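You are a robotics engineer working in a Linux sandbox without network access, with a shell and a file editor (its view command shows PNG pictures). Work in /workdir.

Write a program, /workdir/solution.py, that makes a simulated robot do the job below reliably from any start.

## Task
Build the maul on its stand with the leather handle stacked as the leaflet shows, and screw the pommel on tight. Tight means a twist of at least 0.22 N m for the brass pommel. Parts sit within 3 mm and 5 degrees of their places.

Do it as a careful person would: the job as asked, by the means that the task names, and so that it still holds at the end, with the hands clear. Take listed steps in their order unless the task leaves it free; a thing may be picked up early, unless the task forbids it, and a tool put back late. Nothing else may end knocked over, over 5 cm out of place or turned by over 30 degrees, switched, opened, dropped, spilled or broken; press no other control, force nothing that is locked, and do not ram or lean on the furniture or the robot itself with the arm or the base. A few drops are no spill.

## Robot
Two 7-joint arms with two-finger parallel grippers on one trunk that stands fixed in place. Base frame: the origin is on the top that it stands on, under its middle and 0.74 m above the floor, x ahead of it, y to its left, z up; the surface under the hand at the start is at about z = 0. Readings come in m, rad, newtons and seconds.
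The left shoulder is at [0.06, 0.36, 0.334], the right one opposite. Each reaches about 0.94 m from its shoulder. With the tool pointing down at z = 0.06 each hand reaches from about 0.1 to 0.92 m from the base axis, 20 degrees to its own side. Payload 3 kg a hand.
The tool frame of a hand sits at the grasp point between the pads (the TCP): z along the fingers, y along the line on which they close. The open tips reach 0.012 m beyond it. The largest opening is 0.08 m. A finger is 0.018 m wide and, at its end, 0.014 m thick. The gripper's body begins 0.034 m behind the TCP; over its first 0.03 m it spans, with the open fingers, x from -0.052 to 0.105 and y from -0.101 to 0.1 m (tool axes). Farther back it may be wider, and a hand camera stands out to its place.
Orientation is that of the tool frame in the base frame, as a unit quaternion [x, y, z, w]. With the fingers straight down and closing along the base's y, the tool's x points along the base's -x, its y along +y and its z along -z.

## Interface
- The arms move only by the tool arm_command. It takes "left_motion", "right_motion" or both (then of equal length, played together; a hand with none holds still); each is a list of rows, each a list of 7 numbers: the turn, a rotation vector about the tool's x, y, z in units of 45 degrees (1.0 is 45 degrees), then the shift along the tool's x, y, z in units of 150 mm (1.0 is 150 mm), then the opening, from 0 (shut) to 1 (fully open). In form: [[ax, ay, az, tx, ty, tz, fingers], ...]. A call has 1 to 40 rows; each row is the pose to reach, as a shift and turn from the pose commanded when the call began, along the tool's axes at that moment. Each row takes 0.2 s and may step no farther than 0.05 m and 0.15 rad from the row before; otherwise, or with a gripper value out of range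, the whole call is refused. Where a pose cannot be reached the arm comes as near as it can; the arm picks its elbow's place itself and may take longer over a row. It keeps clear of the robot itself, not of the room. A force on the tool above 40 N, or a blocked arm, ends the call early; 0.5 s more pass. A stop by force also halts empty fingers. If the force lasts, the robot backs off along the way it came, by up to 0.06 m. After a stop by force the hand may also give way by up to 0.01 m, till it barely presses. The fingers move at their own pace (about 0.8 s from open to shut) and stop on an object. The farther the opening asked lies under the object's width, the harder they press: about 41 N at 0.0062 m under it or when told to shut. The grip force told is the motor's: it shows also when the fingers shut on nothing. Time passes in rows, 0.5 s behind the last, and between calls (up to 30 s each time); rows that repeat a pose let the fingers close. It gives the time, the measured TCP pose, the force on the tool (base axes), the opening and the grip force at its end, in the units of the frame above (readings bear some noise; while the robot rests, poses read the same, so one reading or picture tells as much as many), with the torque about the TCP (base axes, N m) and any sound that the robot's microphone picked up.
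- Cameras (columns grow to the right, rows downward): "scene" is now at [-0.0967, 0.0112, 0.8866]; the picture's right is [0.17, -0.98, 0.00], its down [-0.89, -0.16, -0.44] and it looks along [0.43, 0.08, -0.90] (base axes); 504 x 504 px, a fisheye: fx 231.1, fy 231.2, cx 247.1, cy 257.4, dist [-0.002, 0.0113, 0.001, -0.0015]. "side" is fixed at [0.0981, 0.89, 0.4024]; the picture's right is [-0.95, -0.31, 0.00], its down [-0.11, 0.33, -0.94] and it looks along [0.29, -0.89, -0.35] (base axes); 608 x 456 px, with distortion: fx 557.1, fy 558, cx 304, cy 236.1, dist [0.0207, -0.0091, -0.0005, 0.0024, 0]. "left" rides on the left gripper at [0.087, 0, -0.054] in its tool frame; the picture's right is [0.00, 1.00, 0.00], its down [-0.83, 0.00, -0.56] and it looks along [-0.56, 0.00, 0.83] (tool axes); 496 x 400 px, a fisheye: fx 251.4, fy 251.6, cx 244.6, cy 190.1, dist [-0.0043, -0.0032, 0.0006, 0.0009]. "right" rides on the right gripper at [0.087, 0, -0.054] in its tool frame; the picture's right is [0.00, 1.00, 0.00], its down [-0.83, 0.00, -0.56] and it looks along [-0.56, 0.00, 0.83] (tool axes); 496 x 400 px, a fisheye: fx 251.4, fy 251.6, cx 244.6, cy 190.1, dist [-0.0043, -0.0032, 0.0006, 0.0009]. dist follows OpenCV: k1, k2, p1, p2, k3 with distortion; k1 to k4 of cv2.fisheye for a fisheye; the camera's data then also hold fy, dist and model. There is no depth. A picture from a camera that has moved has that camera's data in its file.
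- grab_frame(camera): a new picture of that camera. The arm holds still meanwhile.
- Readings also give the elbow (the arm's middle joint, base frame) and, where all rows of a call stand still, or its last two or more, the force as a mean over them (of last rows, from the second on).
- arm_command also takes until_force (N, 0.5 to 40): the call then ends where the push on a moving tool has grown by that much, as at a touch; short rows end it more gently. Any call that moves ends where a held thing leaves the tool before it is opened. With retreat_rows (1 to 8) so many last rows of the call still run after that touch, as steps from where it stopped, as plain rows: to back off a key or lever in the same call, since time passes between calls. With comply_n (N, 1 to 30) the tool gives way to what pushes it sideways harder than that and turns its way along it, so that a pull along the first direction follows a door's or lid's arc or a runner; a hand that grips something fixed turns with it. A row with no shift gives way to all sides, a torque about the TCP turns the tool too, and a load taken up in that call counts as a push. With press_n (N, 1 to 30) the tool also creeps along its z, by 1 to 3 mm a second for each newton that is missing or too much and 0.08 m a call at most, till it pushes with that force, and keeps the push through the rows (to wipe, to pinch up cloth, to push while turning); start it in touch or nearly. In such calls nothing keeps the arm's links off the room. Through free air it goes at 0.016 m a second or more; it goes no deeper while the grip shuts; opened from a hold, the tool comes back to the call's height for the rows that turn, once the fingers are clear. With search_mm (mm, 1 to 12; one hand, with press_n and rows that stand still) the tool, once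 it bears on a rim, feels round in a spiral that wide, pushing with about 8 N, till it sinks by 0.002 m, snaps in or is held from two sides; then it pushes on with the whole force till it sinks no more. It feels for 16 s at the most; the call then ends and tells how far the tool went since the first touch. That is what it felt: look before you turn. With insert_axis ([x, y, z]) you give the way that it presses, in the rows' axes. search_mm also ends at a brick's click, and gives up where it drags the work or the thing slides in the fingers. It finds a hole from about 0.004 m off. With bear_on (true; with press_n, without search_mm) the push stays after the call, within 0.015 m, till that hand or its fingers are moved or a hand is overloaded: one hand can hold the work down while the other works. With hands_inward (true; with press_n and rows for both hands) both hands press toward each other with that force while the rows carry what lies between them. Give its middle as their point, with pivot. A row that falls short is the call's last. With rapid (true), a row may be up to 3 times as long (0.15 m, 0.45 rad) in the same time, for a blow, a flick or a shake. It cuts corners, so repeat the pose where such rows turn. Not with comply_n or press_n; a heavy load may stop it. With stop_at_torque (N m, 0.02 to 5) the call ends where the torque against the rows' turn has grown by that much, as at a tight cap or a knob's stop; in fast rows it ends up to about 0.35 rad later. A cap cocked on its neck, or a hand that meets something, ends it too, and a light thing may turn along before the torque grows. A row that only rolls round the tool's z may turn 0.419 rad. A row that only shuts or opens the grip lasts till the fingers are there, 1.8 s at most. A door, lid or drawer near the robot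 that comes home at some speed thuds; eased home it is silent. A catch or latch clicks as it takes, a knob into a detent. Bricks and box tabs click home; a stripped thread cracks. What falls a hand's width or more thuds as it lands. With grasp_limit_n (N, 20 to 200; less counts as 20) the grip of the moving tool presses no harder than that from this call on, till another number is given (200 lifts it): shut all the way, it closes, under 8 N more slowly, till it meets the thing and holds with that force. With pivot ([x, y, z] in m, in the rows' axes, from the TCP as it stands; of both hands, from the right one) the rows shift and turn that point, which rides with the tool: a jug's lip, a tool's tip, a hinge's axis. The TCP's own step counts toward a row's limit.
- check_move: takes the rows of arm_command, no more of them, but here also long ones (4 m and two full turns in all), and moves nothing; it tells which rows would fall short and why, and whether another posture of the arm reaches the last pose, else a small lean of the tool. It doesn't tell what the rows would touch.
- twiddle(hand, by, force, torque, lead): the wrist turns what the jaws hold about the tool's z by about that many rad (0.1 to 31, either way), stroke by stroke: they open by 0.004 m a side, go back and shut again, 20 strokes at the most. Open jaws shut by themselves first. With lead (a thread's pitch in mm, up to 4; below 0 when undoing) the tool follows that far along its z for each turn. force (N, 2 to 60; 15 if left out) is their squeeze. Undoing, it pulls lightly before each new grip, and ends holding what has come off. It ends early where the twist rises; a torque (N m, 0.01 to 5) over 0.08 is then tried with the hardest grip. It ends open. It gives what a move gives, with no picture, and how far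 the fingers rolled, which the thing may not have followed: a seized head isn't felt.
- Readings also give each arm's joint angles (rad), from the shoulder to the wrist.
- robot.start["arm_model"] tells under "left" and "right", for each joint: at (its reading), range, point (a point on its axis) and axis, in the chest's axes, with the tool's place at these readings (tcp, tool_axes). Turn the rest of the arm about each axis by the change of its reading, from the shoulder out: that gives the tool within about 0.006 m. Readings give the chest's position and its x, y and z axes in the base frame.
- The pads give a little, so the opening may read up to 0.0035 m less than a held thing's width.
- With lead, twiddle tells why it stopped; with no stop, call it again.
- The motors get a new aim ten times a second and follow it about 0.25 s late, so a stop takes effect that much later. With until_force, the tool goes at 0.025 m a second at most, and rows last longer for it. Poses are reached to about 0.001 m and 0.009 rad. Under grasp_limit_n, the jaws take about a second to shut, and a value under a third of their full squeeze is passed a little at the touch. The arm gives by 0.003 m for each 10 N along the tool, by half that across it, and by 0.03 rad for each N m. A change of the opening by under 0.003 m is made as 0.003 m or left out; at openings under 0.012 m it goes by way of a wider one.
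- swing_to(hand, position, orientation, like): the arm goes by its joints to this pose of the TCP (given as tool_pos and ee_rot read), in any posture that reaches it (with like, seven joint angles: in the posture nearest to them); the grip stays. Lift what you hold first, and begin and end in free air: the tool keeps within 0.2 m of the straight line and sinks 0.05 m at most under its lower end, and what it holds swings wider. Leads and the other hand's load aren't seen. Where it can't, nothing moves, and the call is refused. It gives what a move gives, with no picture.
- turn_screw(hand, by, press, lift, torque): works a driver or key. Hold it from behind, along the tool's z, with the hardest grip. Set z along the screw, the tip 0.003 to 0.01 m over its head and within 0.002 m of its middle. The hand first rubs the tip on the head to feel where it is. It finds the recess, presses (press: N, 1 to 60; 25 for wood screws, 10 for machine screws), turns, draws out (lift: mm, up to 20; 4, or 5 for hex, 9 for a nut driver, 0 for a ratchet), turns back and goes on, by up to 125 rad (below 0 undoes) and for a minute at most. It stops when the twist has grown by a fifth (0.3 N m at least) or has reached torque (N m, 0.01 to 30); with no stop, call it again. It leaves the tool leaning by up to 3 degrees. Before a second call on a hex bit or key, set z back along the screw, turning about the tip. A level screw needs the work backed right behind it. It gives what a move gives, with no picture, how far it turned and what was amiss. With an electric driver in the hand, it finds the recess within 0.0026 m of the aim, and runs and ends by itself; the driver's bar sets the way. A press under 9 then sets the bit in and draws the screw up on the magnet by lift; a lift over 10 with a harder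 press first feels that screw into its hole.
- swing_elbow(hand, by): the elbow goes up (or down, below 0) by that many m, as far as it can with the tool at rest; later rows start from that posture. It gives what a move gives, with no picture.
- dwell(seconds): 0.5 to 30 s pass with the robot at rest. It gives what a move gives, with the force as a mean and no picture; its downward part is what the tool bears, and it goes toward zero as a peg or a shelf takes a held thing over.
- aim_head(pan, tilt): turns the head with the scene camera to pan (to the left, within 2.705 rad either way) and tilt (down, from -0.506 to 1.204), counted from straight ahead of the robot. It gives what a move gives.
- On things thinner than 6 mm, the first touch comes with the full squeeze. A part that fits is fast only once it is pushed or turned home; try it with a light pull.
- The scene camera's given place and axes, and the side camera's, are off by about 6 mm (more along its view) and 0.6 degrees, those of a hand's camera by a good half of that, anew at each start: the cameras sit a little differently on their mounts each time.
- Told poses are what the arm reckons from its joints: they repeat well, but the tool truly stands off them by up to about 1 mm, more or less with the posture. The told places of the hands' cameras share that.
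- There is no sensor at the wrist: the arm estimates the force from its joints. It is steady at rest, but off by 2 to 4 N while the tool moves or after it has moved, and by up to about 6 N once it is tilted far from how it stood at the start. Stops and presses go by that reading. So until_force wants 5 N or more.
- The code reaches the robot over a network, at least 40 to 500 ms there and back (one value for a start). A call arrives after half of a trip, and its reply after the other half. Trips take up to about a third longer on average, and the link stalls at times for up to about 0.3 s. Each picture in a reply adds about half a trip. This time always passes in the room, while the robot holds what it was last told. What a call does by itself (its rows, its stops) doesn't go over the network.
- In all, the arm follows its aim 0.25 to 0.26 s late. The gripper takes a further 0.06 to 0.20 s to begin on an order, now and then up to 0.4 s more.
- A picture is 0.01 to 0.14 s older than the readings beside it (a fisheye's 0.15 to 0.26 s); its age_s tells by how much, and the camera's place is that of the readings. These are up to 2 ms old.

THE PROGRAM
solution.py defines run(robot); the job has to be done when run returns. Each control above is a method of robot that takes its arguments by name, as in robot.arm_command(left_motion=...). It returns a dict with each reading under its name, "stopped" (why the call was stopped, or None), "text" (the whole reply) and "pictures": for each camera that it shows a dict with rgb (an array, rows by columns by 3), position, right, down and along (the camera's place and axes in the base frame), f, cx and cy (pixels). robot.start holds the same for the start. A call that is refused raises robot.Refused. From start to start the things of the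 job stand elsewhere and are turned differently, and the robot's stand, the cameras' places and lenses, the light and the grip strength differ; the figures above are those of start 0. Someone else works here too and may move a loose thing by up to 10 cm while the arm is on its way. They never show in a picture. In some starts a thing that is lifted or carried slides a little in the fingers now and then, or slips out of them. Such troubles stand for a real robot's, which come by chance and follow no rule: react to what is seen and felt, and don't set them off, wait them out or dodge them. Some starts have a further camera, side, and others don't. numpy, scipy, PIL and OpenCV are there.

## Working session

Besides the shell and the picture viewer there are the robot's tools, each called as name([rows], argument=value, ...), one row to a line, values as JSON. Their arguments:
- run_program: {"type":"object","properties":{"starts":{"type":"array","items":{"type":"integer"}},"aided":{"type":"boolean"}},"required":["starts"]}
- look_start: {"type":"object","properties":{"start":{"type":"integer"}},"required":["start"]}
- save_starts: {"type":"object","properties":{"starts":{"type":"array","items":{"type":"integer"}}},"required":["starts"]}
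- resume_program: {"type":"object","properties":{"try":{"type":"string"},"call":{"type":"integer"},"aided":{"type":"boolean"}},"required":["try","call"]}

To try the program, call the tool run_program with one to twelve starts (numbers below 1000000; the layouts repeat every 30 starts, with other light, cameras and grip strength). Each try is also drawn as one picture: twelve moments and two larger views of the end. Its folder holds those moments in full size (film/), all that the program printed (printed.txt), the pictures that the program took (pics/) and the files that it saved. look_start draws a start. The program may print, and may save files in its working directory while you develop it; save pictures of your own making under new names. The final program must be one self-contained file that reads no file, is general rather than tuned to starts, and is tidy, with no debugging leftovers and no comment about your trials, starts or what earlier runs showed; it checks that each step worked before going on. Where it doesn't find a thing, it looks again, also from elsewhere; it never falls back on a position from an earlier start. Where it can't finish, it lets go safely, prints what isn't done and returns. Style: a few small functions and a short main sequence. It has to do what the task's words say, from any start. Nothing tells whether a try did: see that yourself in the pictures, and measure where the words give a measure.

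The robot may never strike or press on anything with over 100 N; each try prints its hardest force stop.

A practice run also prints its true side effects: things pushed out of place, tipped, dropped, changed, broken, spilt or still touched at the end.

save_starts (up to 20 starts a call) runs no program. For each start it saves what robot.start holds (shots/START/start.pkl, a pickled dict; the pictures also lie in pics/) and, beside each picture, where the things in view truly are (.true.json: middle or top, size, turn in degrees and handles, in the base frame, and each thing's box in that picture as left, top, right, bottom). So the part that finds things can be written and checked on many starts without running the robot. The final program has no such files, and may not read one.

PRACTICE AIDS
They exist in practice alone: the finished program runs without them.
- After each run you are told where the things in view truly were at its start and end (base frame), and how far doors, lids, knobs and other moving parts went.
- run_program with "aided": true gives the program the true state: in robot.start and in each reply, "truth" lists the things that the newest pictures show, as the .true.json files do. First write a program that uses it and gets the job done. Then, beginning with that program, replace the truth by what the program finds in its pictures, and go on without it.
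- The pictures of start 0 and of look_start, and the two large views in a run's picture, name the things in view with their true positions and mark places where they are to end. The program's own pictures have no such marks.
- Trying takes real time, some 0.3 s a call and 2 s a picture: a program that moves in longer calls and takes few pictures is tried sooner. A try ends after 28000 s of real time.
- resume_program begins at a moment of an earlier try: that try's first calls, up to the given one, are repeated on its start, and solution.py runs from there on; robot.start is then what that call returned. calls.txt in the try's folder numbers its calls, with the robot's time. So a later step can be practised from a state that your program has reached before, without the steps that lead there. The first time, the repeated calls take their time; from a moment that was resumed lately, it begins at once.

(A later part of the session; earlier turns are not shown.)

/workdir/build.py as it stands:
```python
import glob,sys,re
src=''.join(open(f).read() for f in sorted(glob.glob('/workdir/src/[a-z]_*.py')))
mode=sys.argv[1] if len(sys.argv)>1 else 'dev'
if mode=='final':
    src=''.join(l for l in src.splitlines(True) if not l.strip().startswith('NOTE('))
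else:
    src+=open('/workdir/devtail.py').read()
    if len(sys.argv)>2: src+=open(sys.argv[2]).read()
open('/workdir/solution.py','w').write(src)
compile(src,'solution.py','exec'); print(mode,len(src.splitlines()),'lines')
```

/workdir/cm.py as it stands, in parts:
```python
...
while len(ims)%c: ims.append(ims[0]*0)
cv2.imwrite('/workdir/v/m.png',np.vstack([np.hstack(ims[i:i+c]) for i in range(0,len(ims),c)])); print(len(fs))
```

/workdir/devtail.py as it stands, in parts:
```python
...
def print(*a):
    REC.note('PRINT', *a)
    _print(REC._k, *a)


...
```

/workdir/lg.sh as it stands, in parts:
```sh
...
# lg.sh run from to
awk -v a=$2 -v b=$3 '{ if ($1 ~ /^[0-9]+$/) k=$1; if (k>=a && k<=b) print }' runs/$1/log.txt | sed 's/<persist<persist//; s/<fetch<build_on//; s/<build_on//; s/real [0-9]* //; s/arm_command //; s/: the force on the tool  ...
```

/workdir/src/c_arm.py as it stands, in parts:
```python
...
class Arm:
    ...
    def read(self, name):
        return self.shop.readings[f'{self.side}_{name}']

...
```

View /workdir/runs/034_start180/film.png

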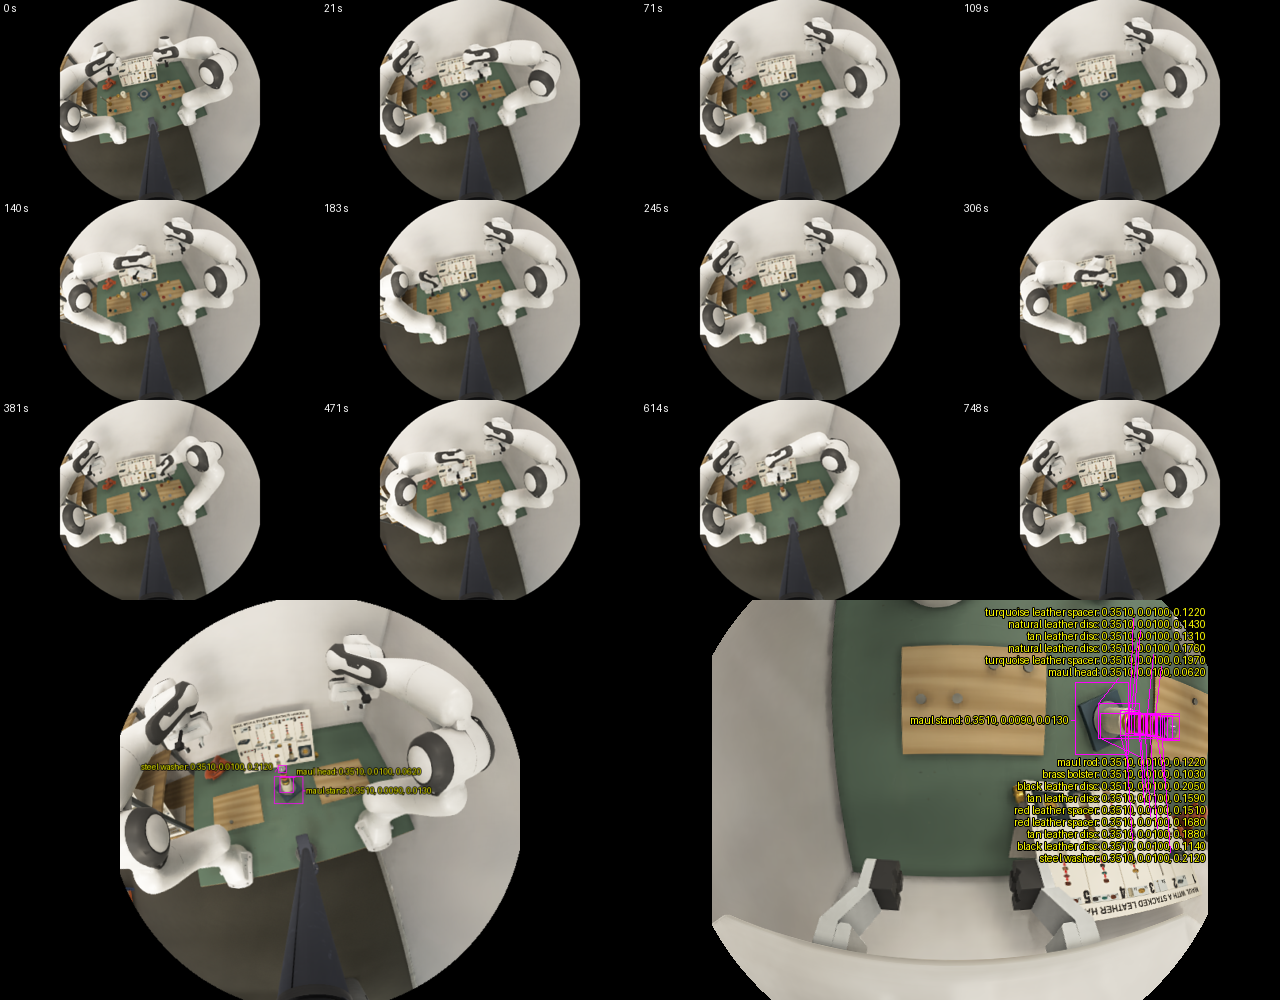

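```bash
cd /workdir && cat > pm.py <<'EOF'
import sys,cv2,glob,numpy as np
# pm.py run cols scale k k k : montage of the program's own pictures
run,c,s=sys.argv[1],int(sys.argv[2]),float(sys.argv[3]); ims=[]
for k in sys.argv[4:]:
    f=glob.glob(f'/workdir/runs/{run}/pics/{int(k):03d}_*.png')[0]; i=cv2.resize(cv2.imread(f),(int(496*s),int(400*s)),interpolation=cv2.INTER_CUBIC); cv2.putText(i,f.split('/')[-1][:-4],(3,15),0,.5,(0,255,255)); ims.append(i)
while len(ims)%c: ims.append(ims[0]*0)
cv2.imwrite('/workdir/v/m.png',np.vstack([np.hstack(ims[i:i+c]) for i in range(0,len(ims),c)]))
EOF
ls runs/034_start180/pics/*.png | sed 's/.*\///; s/.png//' | tr '\n' ' ' | tail -c 500; python pm.py 034_start180 3 1.3 395 398 400 429 432 456; cat runs/034_start180/pics/400_right.json
```

```text
_right 246_right 248_right 257_right 264_right 267_right 269_right 278_right 284_right 289_left 291_left 300_left 307_left 311_right 313_right 323_right 329_right 334_left 336_left 344_left 350_left 355_right 357_right 366_right 373_right 377_right 379_right 388_right 395_right 398_right 400_right 412_left 415_left 419_left 423_right 426_right 429_right 432_right 436_left 440_left 443_left 447_right 450_right 453_right 456_right 460_left 464_left 467_left 471_right 474_right 477_right 480_right {"position": [0.3742, -0.3051, 0.1463], "right": [-0.2581, 0.9661, 0.0008], "down": [0.9118, 0.2433, 0.3308], "along": [0.3195, 0.0861, -0.9437], "f": 251.4, "cx": 244.6, "cy": 190.1, "fy": 251.6, "dist": [-0.0043, -0.0032, 0.0006, 0.0009], "model": "fisheye", "age_s": 0.2}
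```

View /workdir/v/m.png

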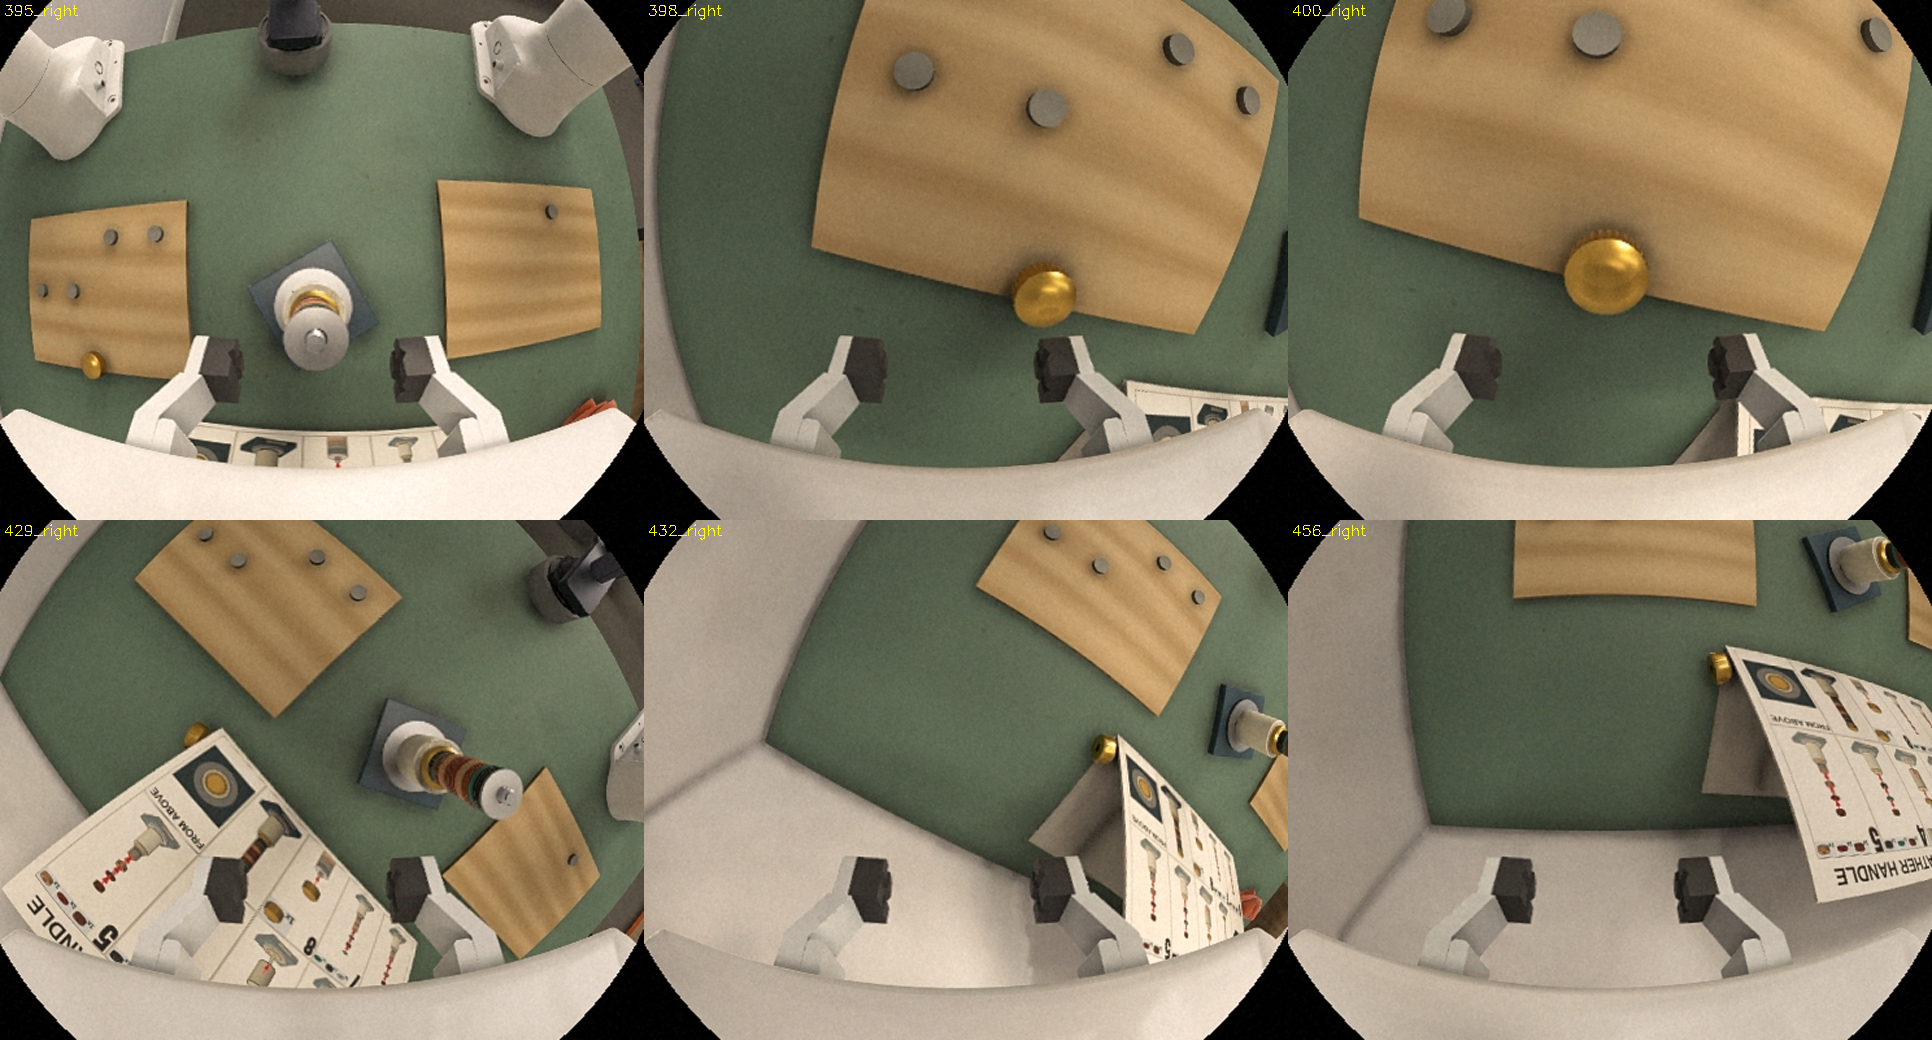

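```bash
cd /workdir && sed -n 350,366p runs/034_start180/calls.txt | tr '\n' ';'; echo; grep -B3 "slipped" runs/0[123]*/log.txt | grep "left the tool\| w 0.0 " | sed 's/runs\///; s/\/log.txt-/ /; s/real [0-9]* //; s/<build_on.*<persist//; s/F \[.*//' | cut -c1-170; grep -h "slipped" runs/0[123]*/printed.txt | sed 's/^[0-9]* //' | sort | uniq -c; ls -d runs/0{19,23,24,25,26,29,31,34}_* | wc -l
```

```text
350 613.9 s arm_command;351 615.3 s arm_command;352 615.8 s grab_frame;353 618.5 s swing_to;354 619.8 s dwell;355 620.1 s grab_frame;356 621.9 s arm_command;357 622.2 s grab_frame;358 624.1 s arm_command;359 626.5 s arm_command;360 628.3 s arm_command;361 630.0 s arm_command;362 632.0 s arm_command;363 633.7 s swing_to;364 635.1 s arm_command;365 637.3 s arm_command;366 639.0 s swing_to;
024_start37 73 t=134.8 arm_command left move<lift_out<pick<fetch [0.4008, 0.2482, 0.054] w 0.0136 
024_start39 75 t=144.4 arm_command left move<lift_out<pick<fetch [0.2575, 0.536, 0.1081] w 0.0022 
024_start43 261 t=421.7 arm_command right move<lift_out<pick<fetch [0.3438, -0.2747, 0.0958] w 0.0 
024_start48 147 t=253.8 arm_command left move<lift_out<pick<fetch [0.2785, 0.264, 0.05] w 0.0 
026_start38 44 t=106.1 swing_to left swing<take_up<set_down<fetch [0.3865, 0.507, 0.1538] w 0.0 
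029_start106 123 t=238.1 swing_to left swing<take_up<present<put_on [0.4629, 0.2461, 0.1931] w 0.0 
029_start78 213 t=395.9 swing_to right swing<take_up<present<put_on [0.3741, -0.031, 0.2342] w 0.0 
031_start128 361 t=548.4 swing_to right swing_straight<swing<take_up<present<put_on [0.4216, -0.113, 0.1579] w 0.0 
031_start128 463 t=687.5 swing_to right swing_straight<swing<take_up<present<put_on [0.3634, -0.2082, 0.1601] w 0.0 
031_start166 64 t=122.0 arm_command left move<reach<set_down<fetch [0.1974, 0.0068, 0.0631] w 0.0 
      3 the bolster slipped out of the fingers; trying again
      1 the head slipped out of the fingers; trying again
      1 the natural disc slipped out of the fingers; trying again
      1 the pommel slipped out of the fingers; trying again
      1 the red spacer slipped out of the fingers; trying again
      2 the rod slipped out of the fingers; trying again
      1 the tan disc slipped out of the fingers; trying again
      1 the turquoise spacer slipped out of the fingers; trying again
      1 the washer slipped out of the fingers; trying again
66
```

```bash
cd /workdir && python build.py dev; cat > chk.py <<'EOF'
import sys,glob
for r in sorted(glob.glob('/workdir/runs/'+sys.argv[1]+'*')):
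    print(r.split('/')[-1], open(r+'/printed.txt').read().replace('\n',' | ')[:400])
EOF
```

```text
dev 1379 lines
```

run_program(starts=[183,185,186,191,192,193], aided=true)

```text
start 183: the program ran to its end; ended at 852 s after 515 calls; force stops 0; side effects: none; picture: runs/035_start183/film.png
truly, at the start (base frame, m): maul stand middle [0.297, -0.068, 0.013], turned 85.0 degrees; maul rod middle [0.581, 0.258, 0.014], turned 177.0 degrees; maul head middle [0.373, 0.165, 0.044], turned -2.0 degrees; brass bolster middle [0.353, 0.414, 0.015], turned 64.0 degrees; black leather disc middle [0.149, -0.199, 0.006], turned -14.0 degrees; turquoise leather spacer middle [0.26, 0.31, 0.02], turned -90.0 degrees; tan leather disc middle [0.439, -0.328, 0.015], turned -175.0 degrees; natural leather disc middle [0.254, 0.414, 0.015], turned -7.0 degrees; red leather spacer middle [0.26, -0.23, 0.02], turned -90.0 degrees; tan leather disc middle [0.439, 0.327, 0.015], turned -69.0 degrees; red leather spacer middle [0.33, -0.44, 0.02], turned -90.0 degrees; natural leather disc middle [0.412, -0.251, 0.015], turned -141.0 degrees; tan leather disc middle [0.235, -0.37, 0.015], turned -61.0 degrees; turquoise leather spacer middle [0.33, -0.37, 0.02], turned -90.0 degrees; black leather disc middle [0.279, 0.359, 0.015], turned 3.0 degrees; steel washer middle [0.26, -0.3, 0.019], turned -90.0 degrees
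truly, at the end (base frame, m): maul stand middle [0.297, -0.068, 0.013], turned 85.0 degrees; maul rod middle [0.297, -0.068, 0.122], turned 88.0 degrees; maul head middle [0.297, -0.068, 0.062], turned -33.0 degrees; brass bolster middle [0.297, -0.068, 0.102], turned 108.0 degrees; black leather disc middle [0.297, -0.068, 0.114], turned -93.0 degrees; turquoise leather spacer middle [0.296, -0.068, 0.197], turned -61.0 degrees; tan leather disc middle [0.296, -0.068, 0.16], turned -117.0 degrees; natural leather disc middle [0.296, -0.068, 0.143], turned 21.0 degrees; red leather spacer middle [0.296, -0.068, 0.151], turned -68.0 degrees; tan leather disc middle [0.296, -0.068, 0.189], turned -116.0 degrees; red leather spacer middle [0.296, -0.068, 0.168], turned -17.0 degrees; natural leather disc middle [0.296, -0.068, 0.177], turned -98.0 degrees; tan leather disc middle [0.297, -0.068, 0.131], turned -33.0 degrees; turquoise leather spacer middle [0.297, -0.068, 0.122], turned -63.0 degrees; black leather disc middle [0.296, -0.068, 0.206], turned 1.0 degrees; steel washer middle [0.296, -0.068, 0.213], turned -62.0 degrees
361 the turquoise spacer does not go on; trying again
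513 The maul is built and its pommel is tight.
calls 515 real 1412 cpu 69

start 185: the program ran to its end; ended at 754 s after 380 calls; force stops 0; side effects: none; picture: runs/035_start185/film.png
truly, at the start (base frame, m): maul stand middle [0.354, 0.065, 0.013], turned 130.0 degrees; maul rod middle [0.332, 0.473, 0.113], turned 145.0 degrees; maul head middle [0.458, 0.416, 0.041], turned -52.0 degrees; brass bolster middle [0.364, 0.232, 0.014], turned -141.0 degrees; black leather disc middle [0.156, -0.122, 0.006], turned -71.0 degrees; turquoise leather spacer middle [0.26, 0.415, 0.02], turned -90.0 degrees; tan leather disc middle [0.407, -0.224, 0.015], turned -58.0 degrees; natural leather disc middle [0.377, 0.365, 0.015], turned -101.0 degrees; red leather spacer middle [0.26, -0.13, 0.02], turned -90.0 degrees; tan leather disc middle [0.214, 0.524, 0.012], turned -100.0 degrees; red leather spacer middle [0.33, -0.34, 0.02], turned -90.0 degrees; natural leather disc middle [0.4, -0.147, 0.015], turned 47.0 degrees; tan leather disc middle [0.26, -0.285, 0.015], turned 170.0 degrees; turquoise leather spacer middle [0.33, -0.27, 0.02], turned -90.0 degrees; black leather disc middle [0.216, 0.47, 0.013], turned -164.0 degrees; steel washer middle [0.26, -0.2, 0.019], turned -90.0 degrees
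truly, at the end (base frame, m): maul stand middle [0.354, 0.065, 0.013], turned 130.0 degrees; maul rod middle [0.353, 0.065, 0.122], turned 129.0 degrees; maul head middle [0.353, 0.065, 0.062], turned -41.0 degrees; brass bolster middle [0.353, 0.066, 0.103], turned 125.0 degrees; black leather disc middle [0.353, 0.065, 0.114], turned -120.0 degrees; turquoise leather spacer middle [0.353, 0.066, 0.122], turned -97.0 degrees; tan leather disc middle [0.353, 0.066, 0.131], turned -48.0 degrees; natural leather disc middle [0.353, 0.066, 0.143], turned -108.0 degrees; red leather spacer middle [0.353, 0.066, 0.151], turned -155.0 degrees; tan leather disc middle [0.353, 0.066, 0.188], turned -93.0 degrees; red leather spacer middle [0.353, 0.066, 0.168], turned -66.0 degrees; natural leather disc middle [0.353, 0.066, 0.176], turned 56.0 degrees; tan leather disc middle [0.353, 0.066, 0.159], turned 120.0 degrees; turquoise leather spacer middle [0.353, 0.066, 0.197], turned -125.0 degrees; black leather disc middle [0.216, 0.47, 0.013], turned -164.0 degrees; steel washer middle [0.26, -0.2, 0.019], turned -90.0 degrees
311 the left arm cannot get there; trying again
333 no black disc in view; trying again
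356 no black disc in view; trying again
379 no black disc in view
379 giving up. Not done: black disc, washer, pommel, tightening the pommel
calls 380 real 841 cpu 70

start 186: the program ran to its end; ended at 797 s after 434 calls; force stops 0; side effects: none; picture: runs/035_start186/film.png
truly, at the start (base frame, m): maul stand middle [0.353, 0.08, 0.013], turned -81.0 degrees; maul rod middle [0.577, 0.465, 0.015], turned -12.0 degrees; maul head middle [0.345, 0.538, 0.041], turned -147.0 degrees; brass bolster middle [0.365, 0.27, 0.015], turned -90.0 degrees; black leather disc middle [0.182, -0.252, 0.006], turned 98.0 degrees; turquoise leather spacer middle [0.26, 0.41, 0.02], turned -90.0 degrees; tan leather disc middle [0.447, -0.283, 0.013], turned 84.0 degrees; natural leather disc middle [0.214, 0.52, 0.012], turned -134.0 degrees; red leather spacer middle [0.26, -0.13, 0.02], turned -90.0 degrees; tan leather disc middle [0.445, 0.343, 0.013], turned -69.0 degrees; red leather spacer middle [0.33, -0.34, 0.02], turned -90.0 degrees; natural leather disc middle [0.394, -0.166, 0.015], turned -73.0 degrees; tan leather disc middle [0.221, -0.309, 0.015], turned -72.0 degrees; turquoise leather spacer middle [0.33, -0.27, 0.02], turned -90.0 degrees; black leather disc middle [0.26, 0.34, 0.015], turned -90.0 degrees; steel washer middle [0.26, -0.2, 0.019], turned -90.0 degrees
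truly, at the end (base frame, m): maul stand middle [0.353, 0.08, 0.013], turned -81.0 degrees; maul head middle [0.353, 0.08, 0.062], turned -161.0 degrees; brass bolster middle [0.353, 0.08, 0.102], turned -131.0 degrees; black leather disc middle [0.352, 0.08, 0.206], turned 36.0 degrees; turquoise leather spacer middle [0.352, 0.081, 0.122], turned -107.0 degrees; tan leather disc middle [0.352, 0.081, 0.189], turned 156.0 degrees; natural leather disc middle [0.352, 0.081, 0.177], turned -170.0 degrees; red leather spacer middle [0.352, 0.081, 0.151], turned -137.0 degrees; tan leather disc middle [0.353, 0.081, 0.16], turned -85.0 degrees; red leather spacer middle [0.352, 0.081, 0.168], turned -77.0 degrees; natural leather disc middle [0.352, 0.081, 0.143], turned -91.0 degrees; tan leather disc middle [0.352, 0.081, 0.131], turned -89.0 degrees; turquoise leather spacer middle [0.352, 0.08, 0.197], turned -76.0 degrees; black leather disc middle [0.353, 0.08, 0.114], turned -63.0 degrees; steel washer middle [0.352, 0.08, 0.213], turned -137.0 degrees; brass pommel middle [0.353, 0.08, 0.225], turned -129.0 degrees
47 the left arm stopped on its way
432 The maul is built and its pommel is tight.
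calls 434 real 1145 cpu 61

start 191: the program ran to its end; ended at 639 s after 412 calls; force stops 0; side effects: none; picture: runs/035_start191/film.png
truly, at the start (base frame, m): maul stand middle [0.307, 0.029, 0.013], turned 48.0 degrees; maul rod middle [0.43, 0.441, 0.113], turned -21.0 degrees; maul head middle [0.414, 0.354, 0.044], turned 37.0 degrees; brass bolster middle [0.401, 0.25, 0.015], turned 6.0 degrees; black leather disc middle [0.28, -0.34, 0.015], turned -39.0 degrees; turquoise leather spacer middle [0.26, 0.41, 0.02], turned -90.0 degrees; tan leather disc middle [0.338, -0.134, 0.015], turned -75.0 degrees; natural leather disc middle [0.342, 0.444, 0.015], turned 95.0 degrees; red leather spacer middle [0.262, -0.143, 0.02], turned -90.0 degrees; tan leather disc middle [0.356, 0.506, 0.015], turned 53.0 degrees; red leather spacer middle [0.332, -0.353, 0.02], turned -90.0 degrees; natural leather disc middle [0.402, -0.179, 0.015], turned 146.0 degrees; tan leather disc middle [0.132, -0.108, 0.006], turned 9.0 degrees; turquoise leather spacer middle [0.332, -0.283, 0.02], turned -90.0 degrees; black leather disc middle [0.204, 0.439, 0.01], turned 4.0 degrees; steel washer middle [0.262, -0.213, 0.019], turned -90.0 degrees
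truly, at the end (base frame, m): maul stand middle [0.307, 0.029, 0.013], turned 48.0 degrees; maul rod middle [0.307, 0.029, 0.122], turned -8.0 degrees; maul head middle [0.308, 0.029, 0.062], turned -17.0 degrees; brass bolster middle [0.308, 0.029, 0.102], turned 13.0 degrees; black leather disc middle [0.307, 0.03, 0.114], turned -35.0 degrees; turquoise leather spacer middle [0.307, 0.029, 0.197], turned -84.0 degrees; tan leather disc middle [0.307, 0.029, 0.131], turned -54.0 degrees; natural leather disc middle [0.307, 0.029, 0.143], turned 13.0 degrees; red leather spacer middle [0.307, 0.029, 0.151], turned -129.0 degrees; tan leather disc middle [0.307, 0.029, 0.16], turned -24.0 degrees; red leather spacer middle [0.307, 0.029, 0.168], turned -84.0 degrees; natural leather disc middle [0.307, 0.029, 0.177], turned 170.0 degrees; tan leather disc middle [0.307, 0.029, 0.189], turned -44.0 degrees; turquoise leather spacer middle [0.307, 0.029, 0.122], turned -113.0 degrees; black leather disc middle [0.307, 0.029, 0.206], turned 6.0 degrees; steel washer middle [0.307, 0.029, 0.213], turned -84.0 degrees
410 The maul is built and its pommel is tight.
calls 412 real 1002 cpu 59

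start 192: the program ran to its end; ended at 644 s after 405 calls; force stops 0; side effects: none; picture: runs/035_start192/film.png
truly, at the start (base frame, m): maul stand middle [0.3, 0.023, 0.013], turned -70.0 degrees; maul rod middle [0.352, 0.351, 0.113], turned -106.0 degrees; maul head middle [0.277, 0.504, 0.044], turned -67.0 degrees; brass bolster middle [0.389, 0.268, 0.015], turned -87.0 degrees; black leather disc middle [0.112, -0.229, 0.006], turned -122.0 degrees; turquoise leather spacer middle [0.257, 0.42, 0.02], turned -93.0 degrees; tan leather disc middle [0.422, -0.314, 0.015], turned -39.0 degrees; natural leather disc middle [0.249, 0.28, 0.015], turned -93.0 degrees; red leather spacer middle [0.26, -0.13, 0.02], turned -90.0 degrees; tan leather disc middle [0.416, 0.508, 0.015], turned -77.0 degrees; red leather spacer middle [0.33, -0.34, 0.02], turned -90.0 degrees; natural leather disc middle [0.384, -0.144, 0.015], turned -162.0 degrees; tan leather disc middle [0.181, -0.264, 0.006], turned -157.0 degrees; turquoise leather spacer middle [0.33, -0.27, 0.02], turned -90.0 degrees; black leather disc middle [0.433, 0.369, 0.015], turned 94.0 degrees; steel washer middle [0.26, -0.2, 0.019], turned -90.0 degrees
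truly, at the end (base frame, m): maul stand middle [0.3, 0.023, 0.013], turned -70.0 degrees; maul rod middle [0.3, 0.023, 0.122], turned -126.0 degrees; maul head middle [0.301, 0.022, 0.062], turned -119.0 degrees; brass bolster middle [0.301, 0.022, 0.102], turned -150.0 degrees; black leather disc middle [0.301, 0.022, 0.206], turned 157.0 degrees; turquoise leather spacer middle [0.301, 0.022, 0.122], turned -112.0 degrees; tan leather disc middle [0.3, 0.022, 0.16], turned 30.0 degrees; natural leather disc middle [0.301, 0.022, 0.143], turned -84.0 degrees; red leather spacer middle [0.301, 0.022, 0.168], turned -96.0 degrees; tan leather disc middle [0.301, 0.023, 0.131], turned -83.0 degrees; red leather spacer middle [0.301, 0.022, 0.151], turned -67.0 degrees; natural leather disc middle [0.301, 0.022, 0.177], turned -123.0 degrees; tan leather disc middle [0.3, 0.022, 0.189], turned 137.0 degrees; turquoise leather spacer middle [0.3, 0.022, 0.197], turned -36.0 degrees; black leather disc middle [0.3, 0.023, 0.114], turned 29.0 degrees; steel washer middle [0.301, 0.022, 0.213], turned -83.0 degrees
403 The maul is built and its pommel is tight.
calls 405 real 1087 cpu 59

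start 193: the program ran to its end; ended at 694 s after 407 calls; force stops 0; side effects: none; picture: runs/035_start193/film.png
truly, at the start (base frame, m): maul stand middle [0.37, 0.023, 0.013], turned 6.0 degrees; maul rod middle [0.318, 0.49, 0.113], turned -5.0 degrees; maul head middle [0.394, 0.266, 0.044], turned -114.0 degrees; brass bolster middle [0.424, 0.363, 0.015], turned -8.0 degrees; black leather disc middle [0.26, -0.355, 0.015], turned 166.0 degrees; turquoise leather spacer middle [0.258, 0.417, 0.02], turned -93.0 degrees; tan leather disc middle [0.415, -0.174, 0.015], turned -82.0 degrees; natural leather disc middle [0.252, 0.277, 0.015], turned -93.0 degrees; red leather spacer middle [0.26, -0.13, 0.02], turned -90.0 degrees; tan leather disc middle [0.425, 0.462, 0.015], turned -70.0 degrees; red leather spacer middle [0.33, -0.34, 0.02], turned -90.0 degrees; natural leather disc middle [0.397, -0.101, 0.015], turned -58.0 degrees; tan leather disc middle [0.152, -0.231, 0.006], turned 120.0 degrees; turquoise leather spacer middle [0.33, -0.27, 0.02], turned -90.0 degrees; black leather disc middle [0.358, 0.371, 0.015], turned -157.0 degrees; steel washer middle [0.26, -0.2, 0.019], turned -90.0 degrees
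truly, at the end (base frame, m): maul stand middle [0.37, 0.023, 0.013], turned 6.0 degrees; maul rod middle [0.37, 0.023, 0.122], turned -50.0 degrees; maul head middle [0.369, 0.023, 0.062], turned -134.0 degrees; brass bolster middle [0.37, 0.023, 0.102], turned -43.0 degrees; black leather disc middle [0.369, 0.023, 0.114], turned 173.0 degrees; turquoise leather spacer middle [0.369, 0.023, 0.122], turned -112.0 degrees; tan leather disc middle [0.369, 0.023, 0.16], turned -72.0 degrees; natural leather disc middle [0.37, 0.023, 0.177], turned -81.0 degrees; red leather spacer middle [0.37, 0.023, 0.151], turned -80.0 degrees; tan leather disc middle [0.369, 0.023, 0.131], turned -87.0 degrees; red leather spacer middle [0.369, 0.023, 0.168], turned -95.0 degrees; natural leather disc middle [0.369, 0.023, 0.143], turned -36.0 degrees; tan leather disc middle [0.37, 0.023, 0.189], turned 39.0 degrees; turquoise leather spacer middle [0.37, 0.023, 0.197], turned -51.0 degrees; black leather disc middle [0.37, 0.023, 0.206], turned 167.0 degrees; steel washer middle [0.37, 0.023, 0.213], turned -111.0 degrees
405 The maul is built and its pommel is tight.
calls 407 real 1050 cpu 59
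```

```bash
cd /workdir && ls && wc -l src/*.py
```

```text
__pycache__
aid.py
base.py
build.py
cal.py
caltest.py
chk.py
cm.py
ctx.sh
d17.py
data.py
dev.py
devtail.py
dry.py
dry2.py
e1.py
e_tmp.py
ed.py
final_034.py
geo.py
hm.py
kin.py
lg.sh
load.py
mc.py
mont.py
mounts.pkl
pics
pm.py
probe.py
probe2.py
q1.py
q2.py
q3.py
q4.py
q5.py
q6.py
rb.py
rb2.py
rec.py
refus.py
refus2.py
replay.py
rodfam.py
rodwhy.py
runs
seen.py
shots
solution.py
src
src_bak_031
st.py
st2.py
start0
t.py
t2.py
t3.py
t4.py
t5.py
tq.py
tqs.py
v
   65 src/a_head.py
   56 src/b_view.py
  308 src/c_arm.py
   53 src/d_room.py
  104 src/e_fit.py
  166 src/f_find.py
  138 src/g_shop.py
  201 src/h_hold.py
  153 src/i_build.py
   51 src/z_main.py
 1295 total
```

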